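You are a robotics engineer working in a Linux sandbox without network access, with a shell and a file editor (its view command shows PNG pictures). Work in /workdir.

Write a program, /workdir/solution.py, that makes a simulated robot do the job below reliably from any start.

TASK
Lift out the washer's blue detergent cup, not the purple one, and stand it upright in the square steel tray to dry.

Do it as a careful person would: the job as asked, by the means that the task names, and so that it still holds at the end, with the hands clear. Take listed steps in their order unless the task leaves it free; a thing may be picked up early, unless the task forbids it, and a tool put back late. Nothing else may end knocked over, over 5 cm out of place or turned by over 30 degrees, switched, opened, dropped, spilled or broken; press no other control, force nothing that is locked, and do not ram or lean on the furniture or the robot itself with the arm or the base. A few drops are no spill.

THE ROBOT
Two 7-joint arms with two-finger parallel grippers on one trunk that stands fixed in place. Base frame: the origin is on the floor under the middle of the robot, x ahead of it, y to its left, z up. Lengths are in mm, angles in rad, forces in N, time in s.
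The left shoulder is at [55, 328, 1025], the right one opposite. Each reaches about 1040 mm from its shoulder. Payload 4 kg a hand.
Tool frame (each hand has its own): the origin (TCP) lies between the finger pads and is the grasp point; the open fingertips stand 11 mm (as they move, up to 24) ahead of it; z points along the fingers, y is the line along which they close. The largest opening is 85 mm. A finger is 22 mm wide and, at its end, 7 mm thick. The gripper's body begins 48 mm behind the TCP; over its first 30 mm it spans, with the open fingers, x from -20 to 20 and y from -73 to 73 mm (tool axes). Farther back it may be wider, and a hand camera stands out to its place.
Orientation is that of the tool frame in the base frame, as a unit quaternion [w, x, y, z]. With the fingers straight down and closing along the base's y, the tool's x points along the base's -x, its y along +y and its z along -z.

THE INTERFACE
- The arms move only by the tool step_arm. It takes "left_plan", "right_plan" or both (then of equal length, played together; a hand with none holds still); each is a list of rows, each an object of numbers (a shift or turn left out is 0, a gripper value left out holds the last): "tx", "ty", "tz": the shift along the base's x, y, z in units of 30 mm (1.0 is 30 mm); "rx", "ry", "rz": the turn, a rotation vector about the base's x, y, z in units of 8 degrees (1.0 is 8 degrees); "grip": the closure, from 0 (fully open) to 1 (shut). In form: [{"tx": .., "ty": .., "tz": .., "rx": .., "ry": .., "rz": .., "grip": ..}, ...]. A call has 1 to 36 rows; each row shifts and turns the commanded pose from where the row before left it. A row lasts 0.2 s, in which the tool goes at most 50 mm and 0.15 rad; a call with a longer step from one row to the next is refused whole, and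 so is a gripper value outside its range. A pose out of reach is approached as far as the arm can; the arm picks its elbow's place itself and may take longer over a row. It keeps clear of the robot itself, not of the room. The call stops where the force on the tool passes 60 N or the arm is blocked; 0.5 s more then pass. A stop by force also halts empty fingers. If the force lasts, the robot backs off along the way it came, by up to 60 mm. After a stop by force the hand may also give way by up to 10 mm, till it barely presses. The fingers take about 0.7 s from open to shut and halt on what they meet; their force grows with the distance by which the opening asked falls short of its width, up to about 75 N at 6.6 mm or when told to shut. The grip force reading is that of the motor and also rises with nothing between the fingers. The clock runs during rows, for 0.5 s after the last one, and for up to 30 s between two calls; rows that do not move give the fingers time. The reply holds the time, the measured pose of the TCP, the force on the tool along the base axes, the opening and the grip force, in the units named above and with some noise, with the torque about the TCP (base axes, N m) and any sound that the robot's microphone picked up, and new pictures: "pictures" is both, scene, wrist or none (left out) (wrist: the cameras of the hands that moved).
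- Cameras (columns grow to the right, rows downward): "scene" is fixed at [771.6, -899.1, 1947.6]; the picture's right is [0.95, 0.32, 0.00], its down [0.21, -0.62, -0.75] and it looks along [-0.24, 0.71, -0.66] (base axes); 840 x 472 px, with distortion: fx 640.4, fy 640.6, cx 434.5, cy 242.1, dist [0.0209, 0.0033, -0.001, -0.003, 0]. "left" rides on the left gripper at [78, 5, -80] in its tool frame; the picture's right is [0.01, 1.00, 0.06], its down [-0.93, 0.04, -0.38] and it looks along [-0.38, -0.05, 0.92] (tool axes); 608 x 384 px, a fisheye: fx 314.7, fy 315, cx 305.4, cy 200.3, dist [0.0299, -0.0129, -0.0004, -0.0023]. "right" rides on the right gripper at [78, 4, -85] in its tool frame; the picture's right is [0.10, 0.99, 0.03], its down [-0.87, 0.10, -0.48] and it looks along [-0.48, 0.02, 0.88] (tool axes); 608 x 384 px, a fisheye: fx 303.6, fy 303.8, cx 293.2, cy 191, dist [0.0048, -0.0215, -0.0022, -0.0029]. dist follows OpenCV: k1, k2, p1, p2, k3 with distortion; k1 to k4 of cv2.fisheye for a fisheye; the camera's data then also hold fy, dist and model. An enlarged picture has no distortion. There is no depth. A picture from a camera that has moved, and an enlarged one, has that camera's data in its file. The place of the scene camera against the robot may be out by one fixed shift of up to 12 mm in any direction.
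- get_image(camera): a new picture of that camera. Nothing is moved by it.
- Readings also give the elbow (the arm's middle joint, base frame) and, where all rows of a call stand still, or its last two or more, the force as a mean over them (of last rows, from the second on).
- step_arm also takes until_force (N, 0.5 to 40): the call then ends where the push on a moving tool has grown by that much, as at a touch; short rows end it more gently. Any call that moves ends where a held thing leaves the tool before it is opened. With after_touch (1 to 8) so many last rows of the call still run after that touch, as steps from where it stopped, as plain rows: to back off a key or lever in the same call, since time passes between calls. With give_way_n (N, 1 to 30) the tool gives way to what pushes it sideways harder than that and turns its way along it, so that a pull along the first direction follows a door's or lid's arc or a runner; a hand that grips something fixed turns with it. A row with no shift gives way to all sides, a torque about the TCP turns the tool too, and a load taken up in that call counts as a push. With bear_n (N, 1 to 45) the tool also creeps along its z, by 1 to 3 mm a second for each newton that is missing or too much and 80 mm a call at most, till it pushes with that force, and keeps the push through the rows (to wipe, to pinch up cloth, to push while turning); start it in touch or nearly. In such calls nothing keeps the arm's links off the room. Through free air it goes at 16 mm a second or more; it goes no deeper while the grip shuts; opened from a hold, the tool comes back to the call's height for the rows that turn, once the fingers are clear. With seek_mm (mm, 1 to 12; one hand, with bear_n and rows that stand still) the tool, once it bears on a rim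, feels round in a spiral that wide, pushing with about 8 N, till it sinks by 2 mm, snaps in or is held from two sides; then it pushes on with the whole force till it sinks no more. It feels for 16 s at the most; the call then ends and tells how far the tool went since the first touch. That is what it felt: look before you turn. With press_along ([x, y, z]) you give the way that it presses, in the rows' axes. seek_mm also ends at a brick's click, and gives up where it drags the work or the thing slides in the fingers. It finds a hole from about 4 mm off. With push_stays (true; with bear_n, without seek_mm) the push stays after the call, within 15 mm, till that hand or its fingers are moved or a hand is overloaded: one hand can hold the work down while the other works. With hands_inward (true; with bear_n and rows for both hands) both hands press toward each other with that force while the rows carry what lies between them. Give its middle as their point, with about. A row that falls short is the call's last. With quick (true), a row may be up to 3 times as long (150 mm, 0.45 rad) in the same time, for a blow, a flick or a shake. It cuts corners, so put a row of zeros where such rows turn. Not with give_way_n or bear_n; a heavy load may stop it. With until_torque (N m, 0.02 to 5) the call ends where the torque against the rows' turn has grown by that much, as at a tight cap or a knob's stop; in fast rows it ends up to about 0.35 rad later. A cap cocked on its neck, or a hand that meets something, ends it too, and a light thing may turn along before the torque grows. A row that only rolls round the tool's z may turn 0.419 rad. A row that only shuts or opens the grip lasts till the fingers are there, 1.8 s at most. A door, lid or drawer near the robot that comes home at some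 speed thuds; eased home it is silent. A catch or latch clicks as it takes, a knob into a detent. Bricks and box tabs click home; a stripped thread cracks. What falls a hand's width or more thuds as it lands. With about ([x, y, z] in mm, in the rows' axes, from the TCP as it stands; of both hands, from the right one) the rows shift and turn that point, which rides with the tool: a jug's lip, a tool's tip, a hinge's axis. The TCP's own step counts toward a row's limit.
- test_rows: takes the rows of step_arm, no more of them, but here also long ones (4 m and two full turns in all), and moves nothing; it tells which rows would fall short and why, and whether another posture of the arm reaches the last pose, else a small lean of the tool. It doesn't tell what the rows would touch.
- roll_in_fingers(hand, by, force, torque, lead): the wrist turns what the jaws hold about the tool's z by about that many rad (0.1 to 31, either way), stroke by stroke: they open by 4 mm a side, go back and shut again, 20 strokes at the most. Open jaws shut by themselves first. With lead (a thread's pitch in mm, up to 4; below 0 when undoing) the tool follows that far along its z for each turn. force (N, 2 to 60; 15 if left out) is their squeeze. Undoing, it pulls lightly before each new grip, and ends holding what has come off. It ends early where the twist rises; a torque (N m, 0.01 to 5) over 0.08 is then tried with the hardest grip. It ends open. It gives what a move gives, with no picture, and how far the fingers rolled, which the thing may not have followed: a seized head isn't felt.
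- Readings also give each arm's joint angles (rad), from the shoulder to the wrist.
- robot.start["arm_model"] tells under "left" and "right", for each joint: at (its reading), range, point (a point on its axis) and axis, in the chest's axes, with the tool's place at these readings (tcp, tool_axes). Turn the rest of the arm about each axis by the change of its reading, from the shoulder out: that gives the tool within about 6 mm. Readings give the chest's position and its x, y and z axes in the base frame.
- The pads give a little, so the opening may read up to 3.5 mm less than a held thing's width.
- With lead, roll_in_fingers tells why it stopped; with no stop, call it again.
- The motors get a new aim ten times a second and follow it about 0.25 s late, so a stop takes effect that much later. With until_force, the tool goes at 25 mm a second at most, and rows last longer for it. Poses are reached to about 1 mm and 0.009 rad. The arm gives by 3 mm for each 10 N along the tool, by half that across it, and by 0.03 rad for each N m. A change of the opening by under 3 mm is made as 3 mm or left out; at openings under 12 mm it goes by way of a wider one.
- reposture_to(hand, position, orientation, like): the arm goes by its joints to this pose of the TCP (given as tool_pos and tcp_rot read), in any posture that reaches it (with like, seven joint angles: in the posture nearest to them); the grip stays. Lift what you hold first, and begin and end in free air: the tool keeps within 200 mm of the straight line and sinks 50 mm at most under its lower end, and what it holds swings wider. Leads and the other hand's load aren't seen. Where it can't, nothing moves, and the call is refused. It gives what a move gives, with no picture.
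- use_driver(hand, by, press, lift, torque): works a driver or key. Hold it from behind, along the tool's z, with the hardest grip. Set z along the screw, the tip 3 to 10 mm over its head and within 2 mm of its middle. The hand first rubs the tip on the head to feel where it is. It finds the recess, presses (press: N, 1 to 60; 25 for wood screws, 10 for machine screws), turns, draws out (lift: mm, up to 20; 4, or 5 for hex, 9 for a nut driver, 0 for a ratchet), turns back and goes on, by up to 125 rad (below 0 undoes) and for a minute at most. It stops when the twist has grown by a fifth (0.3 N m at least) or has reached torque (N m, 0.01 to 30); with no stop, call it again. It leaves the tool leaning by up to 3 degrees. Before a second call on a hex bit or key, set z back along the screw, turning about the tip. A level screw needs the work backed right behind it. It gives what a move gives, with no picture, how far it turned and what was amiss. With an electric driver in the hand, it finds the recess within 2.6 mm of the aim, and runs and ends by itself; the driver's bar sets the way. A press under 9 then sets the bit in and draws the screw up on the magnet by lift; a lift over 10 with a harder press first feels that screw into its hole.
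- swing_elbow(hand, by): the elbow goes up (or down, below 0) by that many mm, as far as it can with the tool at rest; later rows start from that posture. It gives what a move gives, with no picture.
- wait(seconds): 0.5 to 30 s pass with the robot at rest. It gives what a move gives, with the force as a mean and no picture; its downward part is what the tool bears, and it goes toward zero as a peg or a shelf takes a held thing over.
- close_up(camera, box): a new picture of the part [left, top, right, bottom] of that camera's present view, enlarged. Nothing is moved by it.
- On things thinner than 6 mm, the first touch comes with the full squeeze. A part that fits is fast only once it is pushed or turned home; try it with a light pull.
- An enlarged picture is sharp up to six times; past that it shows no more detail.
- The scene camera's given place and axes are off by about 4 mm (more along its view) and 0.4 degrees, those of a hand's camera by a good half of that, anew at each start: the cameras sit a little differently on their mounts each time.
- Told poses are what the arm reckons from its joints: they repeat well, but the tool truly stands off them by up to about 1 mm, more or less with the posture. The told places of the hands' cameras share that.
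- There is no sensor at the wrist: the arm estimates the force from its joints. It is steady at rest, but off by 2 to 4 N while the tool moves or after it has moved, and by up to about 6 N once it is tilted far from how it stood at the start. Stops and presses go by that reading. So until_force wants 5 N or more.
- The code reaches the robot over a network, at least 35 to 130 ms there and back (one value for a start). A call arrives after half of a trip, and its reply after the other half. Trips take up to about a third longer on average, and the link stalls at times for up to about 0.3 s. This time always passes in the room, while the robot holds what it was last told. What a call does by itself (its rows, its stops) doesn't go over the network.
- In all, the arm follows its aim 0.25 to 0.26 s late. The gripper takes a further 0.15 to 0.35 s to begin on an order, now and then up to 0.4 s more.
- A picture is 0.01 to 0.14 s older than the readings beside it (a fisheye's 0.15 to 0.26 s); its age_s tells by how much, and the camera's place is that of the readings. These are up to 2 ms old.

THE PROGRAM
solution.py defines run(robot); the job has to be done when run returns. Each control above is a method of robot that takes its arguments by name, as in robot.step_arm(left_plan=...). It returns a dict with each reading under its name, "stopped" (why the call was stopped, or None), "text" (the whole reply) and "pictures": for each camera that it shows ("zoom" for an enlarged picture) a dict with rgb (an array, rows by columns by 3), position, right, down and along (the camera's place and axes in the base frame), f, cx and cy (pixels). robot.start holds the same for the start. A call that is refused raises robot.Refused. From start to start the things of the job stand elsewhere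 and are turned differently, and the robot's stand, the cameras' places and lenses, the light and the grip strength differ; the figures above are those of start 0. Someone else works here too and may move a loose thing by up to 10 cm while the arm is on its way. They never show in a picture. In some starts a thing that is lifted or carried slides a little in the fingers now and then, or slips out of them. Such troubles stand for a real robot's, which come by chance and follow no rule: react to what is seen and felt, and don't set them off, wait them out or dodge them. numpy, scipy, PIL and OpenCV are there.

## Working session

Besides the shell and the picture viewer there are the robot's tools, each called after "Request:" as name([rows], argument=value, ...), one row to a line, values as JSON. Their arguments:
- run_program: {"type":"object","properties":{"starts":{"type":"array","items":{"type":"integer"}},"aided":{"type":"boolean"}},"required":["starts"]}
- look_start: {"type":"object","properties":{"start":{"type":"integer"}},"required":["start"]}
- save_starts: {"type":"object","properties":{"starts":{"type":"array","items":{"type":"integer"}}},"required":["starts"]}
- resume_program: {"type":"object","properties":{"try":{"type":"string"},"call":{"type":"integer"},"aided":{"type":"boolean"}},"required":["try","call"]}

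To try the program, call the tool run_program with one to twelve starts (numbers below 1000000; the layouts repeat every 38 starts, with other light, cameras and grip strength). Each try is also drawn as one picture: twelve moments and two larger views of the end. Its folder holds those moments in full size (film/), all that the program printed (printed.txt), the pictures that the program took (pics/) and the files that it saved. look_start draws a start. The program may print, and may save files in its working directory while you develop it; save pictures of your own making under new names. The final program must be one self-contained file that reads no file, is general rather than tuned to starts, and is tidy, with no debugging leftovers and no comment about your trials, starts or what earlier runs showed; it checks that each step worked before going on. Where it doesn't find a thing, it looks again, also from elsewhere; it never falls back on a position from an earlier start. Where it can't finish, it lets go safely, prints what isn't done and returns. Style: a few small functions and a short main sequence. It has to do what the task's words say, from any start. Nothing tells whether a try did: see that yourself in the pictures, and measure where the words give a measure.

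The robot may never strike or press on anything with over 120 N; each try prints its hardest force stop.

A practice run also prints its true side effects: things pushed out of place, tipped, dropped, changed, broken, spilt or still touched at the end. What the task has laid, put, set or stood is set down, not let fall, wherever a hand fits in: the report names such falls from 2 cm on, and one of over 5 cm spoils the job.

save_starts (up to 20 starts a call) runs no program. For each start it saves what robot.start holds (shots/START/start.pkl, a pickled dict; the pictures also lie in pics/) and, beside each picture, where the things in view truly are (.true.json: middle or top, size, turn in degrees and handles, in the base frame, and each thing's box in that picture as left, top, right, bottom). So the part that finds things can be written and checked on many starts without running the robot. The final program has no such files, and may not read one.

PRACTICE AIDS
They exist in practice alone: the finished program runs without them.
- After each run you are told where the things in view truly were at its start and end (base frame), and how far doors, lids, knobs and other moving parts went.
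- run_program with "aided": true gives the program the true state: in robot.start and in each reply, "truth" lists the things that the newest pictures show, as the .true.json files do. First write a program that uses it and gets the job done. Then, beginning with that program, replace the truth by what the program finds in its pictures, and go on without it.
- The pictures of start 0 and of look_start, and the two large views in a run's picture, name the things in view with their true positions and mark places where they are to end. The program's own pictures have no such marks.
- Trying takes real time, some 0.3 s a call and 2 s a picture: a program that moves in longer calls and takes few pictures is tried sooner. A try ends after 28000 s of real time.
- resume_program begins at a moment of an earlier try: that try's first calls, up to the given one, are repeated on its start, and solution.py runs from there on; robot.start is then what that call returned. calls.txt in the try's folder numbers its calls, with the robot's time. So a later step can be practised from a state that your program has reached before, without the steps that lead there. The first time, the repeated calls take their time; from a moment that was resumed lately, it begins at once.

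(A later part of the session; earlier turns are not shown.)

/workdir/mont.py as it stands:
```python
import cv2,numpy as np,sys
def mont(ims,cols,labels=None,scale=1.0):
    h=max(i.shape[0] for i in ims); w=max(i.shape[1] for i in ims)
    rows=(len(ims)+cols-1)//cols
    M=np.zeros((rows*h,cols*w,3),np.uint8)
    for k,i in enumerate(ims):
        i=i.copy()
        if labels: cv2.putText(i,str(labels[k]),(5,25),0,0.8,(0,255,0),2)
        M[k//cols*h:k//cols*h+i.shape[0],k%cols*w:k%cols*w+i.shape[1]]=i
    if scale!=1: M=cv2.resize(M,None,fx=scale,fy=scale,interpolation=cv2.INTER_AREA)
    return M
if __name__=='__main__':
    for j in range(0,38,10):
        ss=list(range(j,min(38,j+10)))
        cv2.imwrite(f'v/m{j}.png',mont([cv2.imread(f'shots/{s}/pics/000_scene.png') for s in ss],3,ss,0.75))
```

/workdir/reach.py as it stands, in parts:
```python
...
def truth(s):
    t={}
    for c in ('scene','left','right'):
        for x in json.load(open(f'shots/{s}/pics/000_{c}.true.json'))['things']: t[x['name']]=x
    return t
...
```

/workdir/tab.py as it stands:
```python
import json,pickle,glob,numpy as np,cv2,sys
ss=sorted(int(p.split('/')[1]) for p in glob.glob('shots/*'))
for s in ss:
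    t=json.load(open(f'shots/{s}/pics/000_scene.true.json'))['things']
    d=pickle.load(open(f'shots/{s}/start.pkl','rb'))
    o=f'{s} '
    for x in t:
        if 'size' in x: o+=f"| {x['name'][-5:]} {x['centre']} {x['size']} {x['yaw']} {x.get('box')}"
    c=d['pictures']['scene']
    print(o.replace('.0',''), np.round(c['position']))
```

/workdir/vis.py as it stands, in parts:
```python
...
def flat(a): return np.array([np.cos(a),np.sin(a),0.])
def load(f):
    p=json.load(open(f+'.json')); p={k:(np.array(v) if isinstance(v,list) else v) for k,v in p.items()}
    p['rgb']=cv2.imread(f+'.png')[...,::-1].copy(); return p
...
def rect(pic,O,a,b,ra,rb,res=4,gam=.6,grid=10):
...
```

Request:
run_program(starts=[3], aided=true)

```text
start 3: the program ran to its end; ended at 102 s after 82 calls; force stops 0; side effects: none; picture: runs/005_start3/film.png
truly, at the start (base frame, mm): detergent cup middle [721.0, 31.0, 1239.0], turned -142.0 degrees; steel tray middle [773.0, -350.0, 1336.0], turned 161.0 degrees; washer program dial middle [441.0, -325.0, 1255.0], turned to 0.0 degrees (shut 0.0, open 280.0); washer door middle [622.0, -196.0, 890.0], turned to 0.0 degrees (shut 0.0, open 105.0); washer dispenser drawer middle [709.0, 59.0, 1239.0], slid to 199.9 (shut 0.0, open 215.0)
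truly, at the end (base frame, mm): detergent cup middle [719.0, 30.0, 1239.0], turned -141.0 degrees; steel tray middle [773.0, -350.0, 1336.0], turned 161.0 degrees; washer dispenser drawer middle [709.0, 59.0, 1239.0], slid to 199.9 (shut 0.0, open 215.0); softener cup middle [785.0, -51.0, 1239.0], turned -141.0 degrees; washer program dial middle [441.0, -325.0, 1255.0], turned to 0.0 degrees (shut 0.0, open 280.0)
truly, parts that move: washer program dial turns from 0 (shut) to 280 (open) degrees: 0 at the start, 0 to 0 on the way, 0 at the end; washer door turns from 0 (shut) to 105 (open) degrees: 0 at the start, 0 to 0 on the way, 0 at the end; washer dispenser drawer slides from 0 (shut) to 215 (open) mm: 199.9 at the start, 199.9 to 199.9 on the way, 199.9 at the end; washer temperature button slides from 0 (shut) to 2 (open) mm: -0 at the start, -0 to -0 on the way, -0 at the end; washer power button slides from 0 (shut) to 2 (open) mm: -0 at the start, -0 to -0 on the way, -0 at the end
-0.71 20.  ] 8.0 0 gap 5.7 17.2 F [-1.3  2.3 -2.2]
down tcp [25.65 39.98  1.7 ] cup [ 5.17 -1.5   0.  ] 8.0 0 gap 5.7 17.9 F [-0.2  2.3 -0.6]
off tcp [25.56 39.54 32.3 ] cup [ 5.17 -1.5   0.  ] 8.0 0 gap 14.0 0.0 F [ 0.   1.3 -0.2]
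--- 30 5
touch tcp [ 5.12 40.67 -1.3 ] cup [ 5.17 -1.5   0.  ] 8.0 0 gap 14.0 0.0 F [-0.3  1.2  0.1]
grip tcp [ 5.19 40.11  2.7 ] cup [0.62 0.79 1.  ] 0.0 2 gap 3.2 15.7 F [-0.7  2.9  1.3]
up tcp [ 5.16 40.39 20.6 ] cup [ 0.44  2.19 18.  ] 0.0 3 gap 2.7 15.0 F [-0.7  2.6 -1.8]
down tcp [ 5.58 41.58  3.4 ] cup [0.44 2.19 1.  ] 0.0 2 gap 3.2 14.9 F [-1.9  3.1  0.3]
off tcp [ 4.56 40.6  33.2 ] cup [0.44 2.19 0.  ] 1.0 0 gap 14.0 0.0 F [-0.3  1.9 -0.9]
--- 20 25
touch tcp [25.81 39.86  4.  ] cup [0.44 2.19 0.  ] 1.0 0 gap 14.0 0.1 F [-0.4  2.2 -1.3]
grip tcp [26.13 39.61  7.  ] cup [ 4.56 -2.29  1.  ] 7.0 1 gap 5.1 17.4 F [-0.1  0.9  0. ]
up tcp [25.45 39.89 26.  ] cup [ 4.38 -0.89 19.  ] 7.0 1 gap 5.1 17.1 F [-0.2  1.8 -1.7]
down tcp [26.11 40.89  6.9 ] cup [ 5.17 -1.5   1.  ] 7.0 1 gap 5.1 17.9 F [-1.7  2.2  0.3]
off tcp [25.56 39.54 37.7 ] cup [ 4.56 -2.29  0.  ] 6.0 0 gap 14.0 0.0 F [-0.1  1.6 -1.2]
--- 20 15
touch tcp [15.08 40.25  3.9 ] cup [ 4.56 -2.29  0.  ] 6.0 0 gap 14.0 0.1 F [-0.7  1.7 -0.9]
grip tcp [15.02 40.17  6.1 ] cup [1.4  0.17 0.  ] 2.0 0 gap 4.3 16.3 F [-0.2  2.3 -1.3]
up tcp [14.82 40.58 26.  ] cup [ 1.23  1.58 18.  ] 3.0 3 gap 4.1 16.7 F [ 0.1  2.  -1.6]
down tcp [14.78 40.36  6.1 ] cup [1.4  0.17 0.  ] 2.0 0 gap 4.3 16.2 F [-0.9  2.1  0.5]
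off tcp [15.34 40.43 36.1 ] cup [1.4  0.17 0.  ] 2.0 0 gap 14.0 0.1 F [-1.4  3.1 -0.2]
--- 20 5
touch tcp [ 5.1  40.31  2.9 ] cup [1.4  0.17 0.  ] 2.0 0 gap 14.0 0.1 F [-0.8  2.1 -0.2]
grip tcp [ 4.4  39.58  5.8 ] cup [0. 0. 0.] 0.0 0 gap 3.5 15.2 F [-1.4  2.1  1.1]
up tcp [ 4.08 39.33 25.2 ] cup [-0.17  1.4  17.  ] 0.0 4 gap 2.7 15.3 F [-1.6  2.2 -2.5]
down tcp [ 4.86 40.49  7.9 ] cup [0.62 0.79 1.  ] 0.0 2 gap 3.2 15.3 F [-1.6  2.2  0. ]
off tcp [ 4.15 39.91 38.2 ] cup [0.44 2.19 0.  ] 0.0 0 gap 14.0 0.1 F [-0.5  2.  -1.2]
--- 14 15
touch tcp [15.42 39.22  6.7 ] cup [0.44 2.19 0.  ] 0.0 0 gap 14.0 0.1 F [-1.8  2.3  0.5]
grip tcp [15.3  40.21  8.1 ] cup [ 2.19 -0.44  0.  ] 2.0 0 gap 3.5 16.0 F [-1.6  1.2 -0.4]
up tcp [15.26 39.35 28.5 ] cup [ 1.23  1.58 18.  ] 2.0 3 gap 3.5 15.4 F [-0.8  3.4 -1.9]
down tcp [15.88 41.27  8.2 ] cup [2.02 0.96 0.  ] 1.0 0 gap 3.5 16.1 F [-0.4  2.  -0.2]
off tcp [15.85 39.78 38.8 ] cup [ 2.19 -0.44  0.  ] 1.0 0 gap 14.0 0.1 F [ 0.4  2.7 -1.7]
```

```bash
cd /workdir; head -20 runs/005_start3/printed.txt
```

```text
ik [ 0.29  0.24  0.    1.01 -0.45  0.84  0.48]
empty tcp [ 89.57  20.12 129.6 ] cup [0. 0. 0.] 0.0 0 gap 0.0 15.6 F [-0.5  1.6 -1.5]
--- 30 25
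touch tcp [25.36 40.09  0.  ] cup [0. 0. 0.] 0.0 0 gap 14.0 0.2 F [-0.7  1.9 -0.1]
grip tcp [25.36 40.09  1.9 ] cup [ 5.17 -1.5   0.  ] 8.0 0 gap 5.7 17.8 F [-1.3  3.3 -1.1]
up tcp [25.79 40.64 21.9 ] cup [ 5.79 -0.71 20.  ] 8.0 0 gap 5.7 17.2 F [-1.3  2.3 -2.2]
down tcp [25.65 39.98  1.7 ] cup [ 5.17 -1.5   0.  ] 8.0 0 gap 5.7 17.9 F [-0.2  2.3 -0.6]
off tcp [25.56 39.54 32.3 ] cup [ 5.17 -1.5   0.  ] 8.0 0 gap 14.0 0.0 F [ 0.   1.3 -0.2]
--- 30 5
touch tcp [ 5.12 40.67 -1.3 ] cup [ 5.17 -1.5   0.  ] 8.0 0 gap 14.0 0.0 F [-0.3  1.2  0.1]
grip tcp [ 5.19 40.11  2.7 ] cup [0.62 0.79 1.  ] 0.0 2 gap 3.2 15.7 F [-0.7  2.9  1.3]
up tcp [ 5.16 40.39 20.6 ] cup [ 0.44  2.19 18.  ] 0.0 3 gap 2.7 15.0 F [-0.7  2.6 -1.8]
down tcp [ 5.58 41.58  3.4 ] cup [0.44 2.19 1.  ] 0.0 2 gap 3.2 14.9 F [-1.9  3.1  0.3]
off tcp [ 4.56 40.6  33.2 ] cup [0.44 2.19 0.  ] 1.0 0 gap 14.0 0.0 F [-0.3  1.9 -0.9]
--- 20 25
touch tcp [25.81 39.86  4.  ] cup [0.44 2.19 0.  ] 1.0 0 gap 14.0 0.1 F [-0.4  2.2 -1.3]
grip tcp [26.13 39.61  7.  ] cup [ 4.56 -2.29  1.  ] 7.0 1 gap 5.1 17.4 F [-0.1  0.9  0. ]
up tcp [25.45 39.89 26.  ] cup [ 4.38 -0.89 19.  ] 7.0 1 gap 5.1 17.1 F [-0.2  1.8 -1.7]
down tcp [26.11 40.89  6.9 ] cup [ 5.17 -1.5   1.  ] 7.0 1 gap 5.1 17.9 F [-1.7  2.2  0.3]
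off tcp [25.56 39.54 37.7 ] cup [ 4.56 -2.29  0.  ] 6.0 0 gap 14.0 0.0 F [-0.1  1.6 -1.2]
```

Request:
save_starts(starts=[1000,1001,1002,1003,1004,1005,1006,1007,1008,1009,1010,1011,1012,1013,1014,1015,1016,1017,1018,1019])

```text
shots/1000: start.pkl, pics/000_scene.true.json, pics/000_right.true.json, pics/000_left.true.json
shots/1001: start.pkl, pics/000_scene.true.json, pics/000_right.true.json, pics/000_left.true.json
shots/1002: start.pkl, pics/000_scene.true.json, pics/000_right.true.json, pics/000_left.true.json
shots/1003: start.pkl, pics/000_scene.true.json, pics/000_right.true.json, pics/000_left.true.json
shots/1004: start.pkl, pics/000_scene.true.json, pics/000_right.true.json, pics/000_left.true.json
shots/1005: start.pkl, pics/000_scene.true.json, pics/000_right.true.json, pics/000_left.true.json
shots/1006: start.pkl, pics/000_scene.true.json, pics/000_right.true.json, pics/000_left.true.json
shots/1007: start.pkl, pics/000_scene.true.json, pics/000_right.true.json, pics/000_left.true.json
shots/1008: start.pkl, pics/000_scene.true.json, pics/000_right.true.json, pics/000_left.true.json
shots/1009: start.pkl, pics/000_scene.true.json, pics/000_right.true.json, pics/000_left.true.json
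shots/1010: start.pkl, pics/000_scene.true.json, pics/000_right.true.json, pics/000_left.true.json
shots/1011: start.pkl, pics/000_scene.true.json, pics/000_right.true.json, pics/000_left.true.json
shots/1012: start.pkl, pics/000_scene.true.json, pics/000_right.true.json, pics/000_left.true.json
shots/1013: start.pkl, pics/000_scene.true.json, pics/000_right.true.json, pics/000_left.true.json
shots/1014: start.pkl, pics/000_scene.true.json, pics/000_right.true.json, pics/000_left.true.json
shots/1015: start.pkl, pics/000_scene.true.json, pics/000_right.true.json, pics/000_left.true.json
shots/1016: start.pkl, pics/000_scene.true.json, pics/000_right.true.json, pics/000_left.true.json
shots/1017: start.pkl, pics/000_scene.true.json, pics/000_right.true.json, pics/000_left.true.json
shots/1018: start.pkl, pics/000_scene.true.json, pics/000_right.true.json, pics/000_left.true.json
shots/1019: start.pkl, pics/000_scene.true.json, pics/000_right.true.json, pics/000_left.true.json
```

Request:
save_starts(starts=[1020,1021,1022,1023,1024,1025,1026,1027,1028,1029,1030,1031,1032,1033,1034,1035,1036,1037,49,61])

```text
shots/1020: start.pkl, pics/000_scene.true.json, pics/000_right.true.json, pics/000_left.true.json
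shots/1021: start.pkl, pics/000_scene.true.json, pics/000_right.true.json, pics/000_left.true.json
shots/1022: start.pkl, pics/000_scene.true.json, pics/000_right.true.json, pics/000_left.true.json
shots/1023: start.pkl, pics/000_scene.true.json, pics/000_right.true.json, pics/000_left.true.json
shots/1024: start.pkl, pics/000_scene.true.json, pics/000_right.true.json, pics/000_left.true.json
shots/1025: start.pkl, pics/000_scene.true.json, pics/000_right.true.json, pics/000_left.true.json
shots/1026: start.pkl, pics/000_scene.true.json, pics/000_right.true.json, pics/000_left.true.json
shots/1027: start.pkl, pics/000_scene.true.json, pics/000_right.true.json, pics/000_left.true.json
shots/1028: start.pkl, pics/000_scene.true.json, pics/000_right.true.json, pics/000_left.true.json
shots/1029: start.pkl, pics/000_scene.true.json, pics/000_right.true.json, pics/000_left.true.json
shots/1030: start.pkl, pics/000_scene.true.json, pics/000_right.true.json, pics/000_left.true.json
shots/1031: start.pkl, pics/000_scene.true.json, pics/000_right.true.json, pics/000_left.true.json
shots/1032: start.pkl, pics/000_scene.true.json, pics/000_right.true.json, pics/000_left.true.json
shots/1033: start.pkl, pics/000_scene.true.json, pics/000_right.true.json, pics/000_left.true.json
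shots/1034: start.pkl, pics/000_scene.true.json, pics/000_right.true.json, pics/000_left.true.json
shots/1035: start.pkl, pics/000_scene.true.json, pics/000_right.true.json, pics/000_left.true.json
shots/1036: start.pkl, pics/000_scene.true.json, pics/000_right.true.json, pics/000_left.true.json
shots/1037: start.pkl, pics/000_scene.true.json, pics/000_right.true.json, pics/000_left.true.json
shots/49: start.pkl, pics/000_scene.true.json, pics/000_right.true.json, pics/000_left.true.json
shots/61: start.pkl, pics/000_scene.true.json, pics/000_right.true.json, pics/000_left.true.json
```

```bash
cd /workdir; cat > tab2.py <<'E'
from reach import *
import glob
ss=sorted(int(p.split('/')[1]) for p in glob.glob('shots/*'))
rows=[]
for s in ss:
    t=truth(s);c=t['detergent cup'];tr=t['steel tray'];t0=truth(s%38)
    ax=[v['axis'] for k,v in t.items() if k.startswith('washer') and 'button' in k]
    d=t.get('washer dispenser drawer')
    n=-np.array(d['axis']) if d else np.array(ax[0]) if ax else None
    dy=(c['yaw']+90-np.degrees(np.arctan2(n[1],n[0]))+180)%360-180 if n is not None else np.nan
    off=(np.array(c['centre'])-d['centre'])[:2]@np.array([[n[1],n[0]],[-n[0],n[1]]]) if d else [np.nan]*2
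    rows.append(np.r_[c['size'],tr['size'],dy,off,d['now'] if d else np.nan,np.array(c['centre'])-t0['detergent cup']['centre'],np.array(tr['centre'])-t0['steel tray']['centre'],tr['yaw']-t0['steel tray']['yaw'],c['foot_top_z'][1]])
np.set_printoptions(precision=1,suppress=True,linewidth=200)
R=np.array(rows);print(np.nanmin(R,0));print(np.nanmax(R,0));print(np.nanstd(R,0));print(R[:,6])
E
python3 tab2.py; python3 tab.py | tail -5
```

```text
[ 134.    84.    66.   200.   200.    45.    -3.8  -14.1   24.2  192.1   -1.     0.     0.     0.     0.     0.     0.  1265. ]
[ 134.    84.    66.   200.   200.    45.     3.7   15.1   31.   215.     0.     0.     0.     0.     0.     0.     0.  1285. ]
[0.  0.  0.  0.  0.  0.  1.  7.2 1.4 6.4 0.1 0.  0.  0.  0.  0.  0.  5.7]
[-0.3  0.8  0.1 -0.5 -0.8  3.7  0.  -0.2 -0.2 -0.5  nan  0.1 -0.1  nan  nan  0.2  nan  0.7 -0.2  0.  -3.8  0.7 -0.1 -0.4 -0.3  nan -0.3  0.   2.1  0.1  0.2  0.5 -0.5  0.7 -0.6 -0.3 -0.2 -0.5  0.1
 -0.4 -0.1  0.3  nan  0.2  nan  0.7 -0.2  0.   nan  0.7 -0.1 -0.4 -0.3  nan -0.3  0.   2.1  0.1  0.2  0.5 -0.5  0.7 -0.6 -0.3 -0.2 -0.5  nan  0.8  0.1 -0.5 -0.8  3.7  0.  -0.2 -0.2 -0.5  nan  0.1]
1033 | t cup [748, 121, 1246] [134, 84, 66] -134 [344, 307, 422, 405]|  tray [794, -139, 1343] [200, 200, 45] 40 [224, 153, 384, 278] [ 846.  544. 2035.]
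1034 | t cup [734, 184, 1244] [134, 84, 66] -134 [471, 189, 554, 239]|  tray [789, -277, 1342] [200, 200, 45] -20 [319, 284, 558, 488] [ 980. -745. 1914.]
1035 | t cup [748, 175, 1251] [134, 84, 66] -129 [504, 326, 594, 420]|  tray [712, -277, 1348] [200, 200, 45] 130 [197, 207, 356, 357] [1113.   47. 2147.]
1036 | t cup [813, 186, 1238] [134, 84, 66] -136 [541, 335, 627, 435]|  tray [876, -356, 1335] [200, 200, 45] -23 [151, 204, 329, 360] [1276.  115. 2152.]
1037 | t cup [665, -398, 1240] [134, 84, 66] -177 [446, 204, 530, 266]|  tray [613, -649, 1338] [200, 200, 45] -57 [320, 233, 490, 387]| r cup [670, -500, 1240] [134, 84, 66] -177 [461, 247, 517, 272] [  804. -1085.  1983.]
```

```bash
cd /workdir; python3 -c "
from vis import *
from reach import truth
ims=[]
def one(p,s):
    t=truth(s)['steel tray'];C=np.r_[t['centre'][:2],t['foot_top_z'][1]-1];y=np.radians(t['yaw'])
    ims.append(rect(p,C,flat(y),flat(y-np.pi/2),(-120,120),(-120,120),2,grid=20))
one(load('runs/003_start3/pics/012_right'),3)
one(load('runs/003_start3/pics/014_zoom'),3)
for s in (0,5,11,23,36,37): one(load(f'shots/{s}/pics/000_scene'),s)
cv2.imwrite('v/a.png',mont(ims,4))
"
```

```text
(no output)
```

View /workdir/v/a.png

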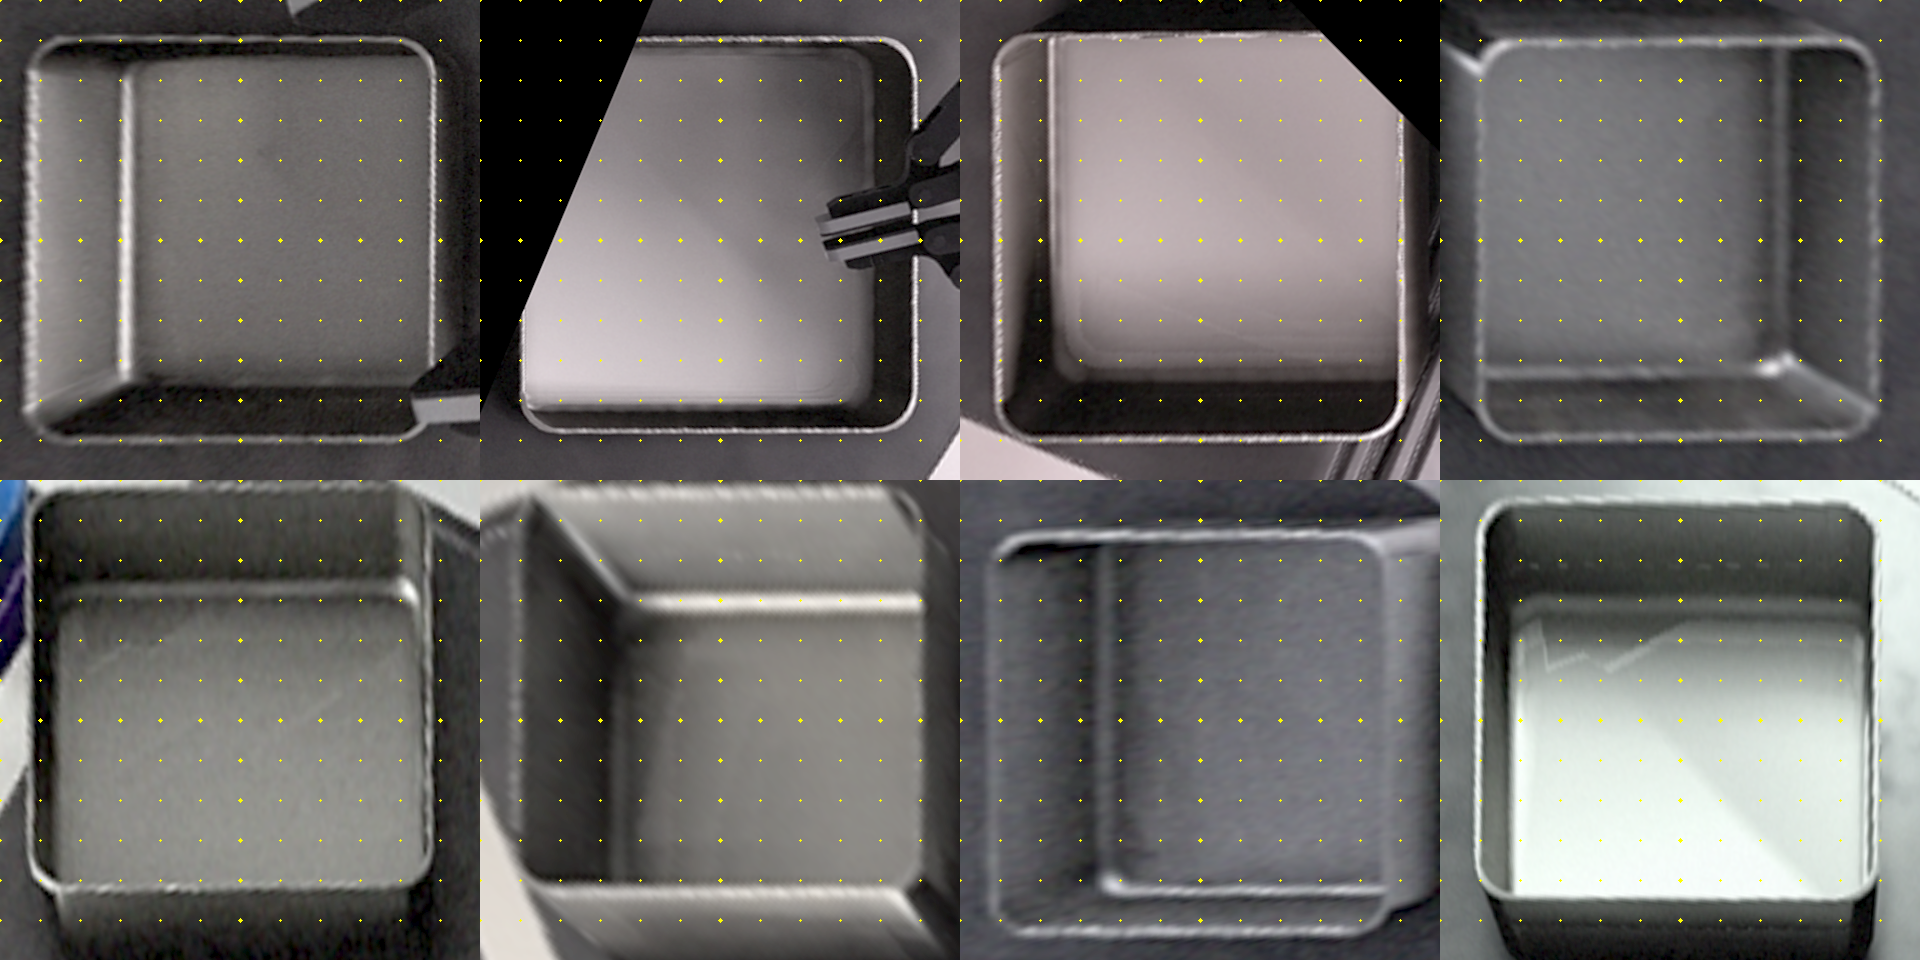

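```bash
cd /workdir; cat > perc.py <<'E'
from collections import namedtuple

import cv2
import numpy as np
from scipy.spatial.transform import Rotation

UP = np.array([0.0, 0.0, 1.0])
Rim = namedtuple("Rim", "centre axes score")
Shape = namedtuple("Shape", "points normals width shade turn")


def level(angle):
    return np.array([np.cos(angle), np.sin(angle), 0.0])


def turned(vector):
    return Rotation.from_rotvec(vector).as_matrix()


def bearing(v):
    return np.arctan2(v[1], v[0])


def blueness(rgb):
    r, g, b = np.moveaxis(rgb, -1, 0)
    vivid = np.clip(((b - r) / (b + 12) - 0.2) / 0.15, 0, 1)
    hue = (g - r) / np.maximum(b - r, 1)
    return np.sqrt(b) * vivid * np.clip((hue + 0.12) / 0.15, 0, 1) * np.clip((0.8 - hue) / 0.15, 0, 1)


def lightness(rgb):
    return np.sqrt(rgb.min(axis=-1))


def rim_shape(quarter, width, shade, turn):
    half = np.vstack([quarter, np.multiply(quarter, [-1, 1])[-2::-1]])
    ring = np.vstack([half, -half[1:]])
    along = np.r_[0, np.cumsum(np.linalg.norm(np.diff(ring, axis=0), axis=1))]
    at = np.linspace(0, along[-1], 160, endpoint=False)
    points = np.column_stack([np.interp(at, along, ring[:, 0]), np.interp(at, along, ring[:, 1]), 0 * at])
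    normals = np.cross(np.roll(points, -1, 0) - np.roll(points, 1, 0), UP)
    return Shape(points, normals / np.linalg.norm(normals, axis=1)[:, None], width, shade, turn)


CUP = rim_shape([(64.7, 0), (63, 29), (57.5, 35.6), (47, 39), (0, 40)], 4.4, blueness, 180)
TRAY = rim_shape([(99, 0), (99, 79), (96.3, 89), (89, 96.3), (79, 99), (0, 99)], 4.0, lightness, 90)


def project(pic, points):
    x, y, z = np.moveaxis((points - pic["position"]) @ np.c_[pic["right"], pic["down"], pic["along"]], -1, 0)
    k = pic.get("dist", np.zeros(5))
    if pic.get("model") == "fisheye":
        r = np.hypot(x, y) + 1e-9
        t = np.minimum(np.arctan2(r, z), 1.4)
        s = t * np.polyval([*k[::-1], 1], t * t) / r
        x, y = x * s, y * s
    else:
        x, y = np.clip([x, y] / np.maximum(z, 1), -1.5, 1.5)
        r = x * x + y * y
        s = np.polyval([k[4], k[1], k[0], 1], r) + 2 * k[2] * y + 2 * k[3] * x
        x, y = x * s + k[3] * r, y * s + k[2] * r
    return np.stack([pic["cx"] + pic["f"] * x, pic["cy"] + pic.get("fy", pic["f"]) * y], -1).astype(np.float32)


def sample(image, pic, points):
    return cv2.remap(image, project(pic, points), None, cv2.INTER_LINEAR, borderValue=np.nan)


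def search_rim(pic, shape, near, span):
    cell = 2.0
    size = int(np.linalg.norm(shape.points, axis=1).max() / cell) + 4
    ticks = cell * np.arange(-size - span // cell, size + span // cell + 1)
    grid = near + np.dstack([*np.meshgrid(ticks, ticks), np.zeros((len(ticks),) * 2)])
    plan = cv2.GaussianBlur(sample(shape.shade(pic["rgb"].astype(np.float32)), pic, grid), (0, 0), 1.0)
    slope = np.nan_to_num(np.dstack(np.gradient(plan)[::-1]))
    slope /= np.linalg.norm(slope, axis=2, keepdims=True) + 0.25
    best = Rim(near, np.eye(3), -1)
    for yaw in np.radians(np.arange(0, shape.turn, shape.turn / 45)):
        axes, stencil = turned(yaw * UP), np.zeros((2 * size + 1, 2 * size + 1, 2), np.float32)
        for side in (-1, 1):
            col, row, _ = np.round((shape.points + 3 * side * shape.normals) @ axes.T / cell + size).astype(int).T
            np.add.at(stencil, (row, col), -side * (shape.normals @ axes.T)[:, :2] / (2 * len(row)))
        _, score, _, (col, row) = cv2.minMaxLoc(cv2.matchTemplate(slope, stencil, cv2.TM_CCORR))
        if score > best.score:
            best = Rim(grid[row + size, col + size], axes, score)
    return best
E
cat > t1.py <<'E'
from perc import *
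from reach import truth
import pickle,glob,time
np.set_printoptions(precision=1,suppress=True,linewidth=200)
ss=sorted(int(p.split('/')[1]) for p in glob.glob('shots/*'))
t0=time.time();R=[]
for s in ss:
    p=pickle.load(open(f'shots/{s}/start.pkl','rb'))['pictures']['scene'];t=truth(s);o=[s]
    for sh,nm,z in ((CUP,'detergent cup',1275),(TRAY,'steel tray',1361)):
        r=search_rim(p,sh,np.array([650,0,z]),900)
        o+=[np.linalg.norm(r.centre[:2]-t[nm]['centre'][:2]),(np.degrees(bearing(r.axes[:,0]))-t[nm]['yaw']+sh.turn/2)%sh.turn-sh.turn/2,r.score*100]
    R.append(o)
R=np.array(R);print(R.min(0),R.max(0),np.median(R,0),(time.time()-t0)/len(ss))
print(R[(R[:,1]>25)|(abs(R[:,2])>5)|(R[:,3]<35)|(R[:,4]>25)|(abs(R[:,5])>4)|(R[:,6]<35)])
E
python3 t1.py
```

```text
[  0.    1.4  -2.   22.6   0.  -32.   28.6] [1037.    33.     3.    81.2  308.7   20.    75.3] [55.  11.6  0.  69.3 12.1  0.  53.2] 5.647419605499659
[[   1.    20.2   -1.    68.5  304.7   20.    33.1]
 [  15.    13.3    0.    52.5   26.2   -1.    44.1]
 [  16.    25.3    2.    60.4   19.7    0.    44.8]
 [  24.    18.4    0.    74.    22.8    3.    32.7]
 [  34.     5.7    0.    74.9    1.     2.    34.3]
 [  37.    21.     1.    71.7  238.5  -32.    28.6]
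 [1004.    30.     2.    59.7   26.     0.    35.1]
 [1005.    12.2    0.    64.7    1.    -2.    31.7]
 [1009.     7.2   -2.    69.6  308.7  -27.    35.6]
 [1010.    33.     1.    62.2   39.1    1.    28.9]
 [1011.    12.6   -1.    22.6   16.3    0.    29.3]]
```

```bash
cd /workdir; cat >> perc.py <<'E'


def fit_rim(pics, shape, guess, tilt=0.0):
    shades = [cv2.GaussianBlur(shape.shade(p["rgb"].astype(np.float32)), (0, 0), 0.7) for p in pics]
    rng = np.random.default_rng(0)
    tries = rng.normal(size=(200, 6)) * [4, 4, 6, tilt, tilt, 0.03]
    tries[:, :2] += tries[:, 2:3] * np.divide(*np.split(pics[-1]["position"] - guess.centre, [2]))
    for _ in range(12):
        axes = turned(tries[:, 3:]) @ guess.axes
        scores = 0
        for pic, shade in zip(pics, shades):
            inner, middle, outer = (sample(shade, pic, (shape.points + k * shape.width * shape.normals) @ axes.mT
                                           + guess.centre + tries[:, None, :3]) for k in (-1, 0, 1))
            steps = np.nan_to_num([middle - inner, middle - outer])
            scores = scores + (steps / (np.abs(steps) + 1.0)).mean(axis=(0, 2)) / len(pics)
        best = tries[np.argsort(-scores)[:25]]
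        tries = rng.multivariate_normal(best.mean(axis=0), 1.5 * np.cov(best.T), len(tries))
    return Rim(guess.centre + best[:, :3].mean(axis=0), turned(best[:, 3:].mean(axis=0)) @ guess.axes, scores.max())
E
cat > t1.py <<'E'
from perc import *
from reach import truth
import pickle,glob,time
np.set_printoptions(precision=1,suppress=True,linewidth=200)
ss=sorted(int(p.split('/')[1]) for p in glob.glob('shots/*'))
t0=time.time();R=[]
for s in ss:
    p=pickle.load(open(f'shots/{s}/start.pkl','rb'))['pictures']['scene'];t=truth(s);o=[s]
    c=t['detergent cup'];y=np.radians(c['yaw']);C=np.r_[c['centre'][:2],1275]
    for sh,nm,near,span in ((CUP,'detergent cup',C+[30,30,0],100),(TRAY,'steel tray',C+280*level(y)+400*level(y+np.pi/2)+86*UP,350)):
        rs=[fit_rim([p],sh,search_rim(p,sh,near+dz*UP,span)) for dz in (-20,0,20)]
        r=max(rs,key=lambda r:r.score)
        o+=[np.linalg.norm(r.centre[:2]-t[nm]['centre'][:2]),r.centre[2]-t[nm]['foot_top_z'][1],(np.degrees(bearing(r.axes[:,0]))-t[nm]['yaw']+sh.turn/2)%sh.turn-sh.turn/2,r.score*100]
    w=[x.score*100 for x in rs if np.linalg.norm(x.centre-r.centre)>60]
    R.append(o+[max(w+[0])])
R=np.array(R);print(R.min(0),R.max(0),np.median(R,0),R.std(0),(time.time()-t0)/len(ss),sep='\n')
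print(R[(R[:,1]>25)|(abs(R[:,3])>5)|(R[:,4]<35)|(R[:,5]>25)|(abs(R[:,7])>4)|(R[:,8]<40)|(R[:,9]>0)])
E
python3 t1.py
```

```text
[  0.    1.3 -63.4  -1.5  21.9   1.1 -10.6  -1.   20.9   0. ]
[1037.    85.    16.4    1.8   78.5   26.4   18.2    1.    77.3   38.1]
[55.   8.5  2.5  0.2 65.   7.9  1.9 -0.  63.1  0. ]
[499.1  13.5  13.3   0.6  12.3   3.9   6.3   0.4  10.4  12.9]
2.374396183551886
[[   1.     8.1   13.3    0.4   70.3    9.9   11.9   -0.3   71.6   25.8]
 [   2.     2.9    3.6   -0.1   78.1    6.3   -8.     0.2   69.5   27.4]
 [   3.     5.   -10.3    0.6   64.6    5.1  -10.4    0.1   72.    23. ]
 [   4.    11.     3.6   -0.    54.9   11.8    1.1   -0.    64.3   26.8]
 [   5.    18.8  -18.4   -0.8   40.4    3.1   -4.8    0.2   51.3   25.2]
 [   8.     2.5    2.7    0.5   56.     3.3   12.6    0.1   57.2   31.4]
 [  10.     8.1   -5.6    0.1   69.    10.7    0.9    0.3   66.8   25.1]
 [  15.     8.1   -2.1   -0.6   48.9    5.6    5.4   -0.4   51.6   24. ]
 [  18.     1.5   12.7   -0.1   76.7    6.9    9.1   -0.6   69.7   38.1]
 [  20.     8.     4.2    0.9   75.9   10.3   -3.1    0.1   64.4   25.5]
 [  21.     5.8    5.3   -0.8   75.3   14.4    0.9   -0.7   70.9   24.9]
 [  23.    40.6  -19.8    1.8   37.2    8.8    2.     0.2   37.1    0. ]
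 [  24.     9.1   13.4    0.3   73.5    7.7   14.5    1.    62.5   32.3]
 [  30.     4.3   -1.1    1.1   73.4   11.    -2.4   -0.2   54.    26.1]
 [  36.    56.5  -63.4   -1.    41.1    7.1   -0.5    0.1   48.9   24.6]
 [  49.    10.1    5.8    0.1   72.8   12.5    1.6    0.3   61.5   25.9]
 [1004.    25.3   -3.7    1.5   43.7    7.6    7.3    0.3   62.1    0. ]
 [1005.     3.9   -5.8    0.2   62.7    5.6   -3.2   -0.4   57.2   26.1]
 [1009.     6.    -2.8   -0.2   64.7    8.6   -5.1   -0.5   68.8   24.7]
 [1010.    15.8   10.1   -0.2   61.4   12.6   18.2    0.1   46.6   31.9]
 [1011.    85.   -39.7    1.5   21.9   26.4  -10.6    0.2   20.9   16. ]
 [1014.    10.9    7.7    0.3   75.5   11.7   -4.4    0.2   65.5   27.4]
 [1016.    48.1  -28.8    1.5   37.3    7.1    1.5   -0.3   47.8   22.2]
 [1019.     9.7    0.7   -0.1   63.4    9.8    7.7    0.    47.6   18.9]
 [1020.    40.5  -29.4    0.4   40.2    6.7   -0.3   -1.    34.    27.9]
 [1028.    10.1    2.1    0.5   57.6    7.6   -1.9    0.2   69.2   26.5]
 [1030.     9.5    0.5    0.3   74.     7.7   -6.2    0.2   73.    26.9]
 [1033.    52.8  -47.7    0.2   42.     9.9   17.4   -0.1   61.6   33.4]
 [1034.    12.9   -1.7    0.5   55.    10.9   -2.2    0.5   66.1   27.6]
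 [1036.    12.1    2.1   -0.    72.9   12.8    2.3    0.4   74.2   25.1]]
```

```bash
cd /workdir; python3 -c "
from vis import *
ss=[1011,1020,1016,61]
cv2.imwrite('v/a.png',mont([cv2.imread(f'shots/{s}/pics/000_scene.png') for s in ss],2,ss,.85))
"
```

```text
(no output)
```

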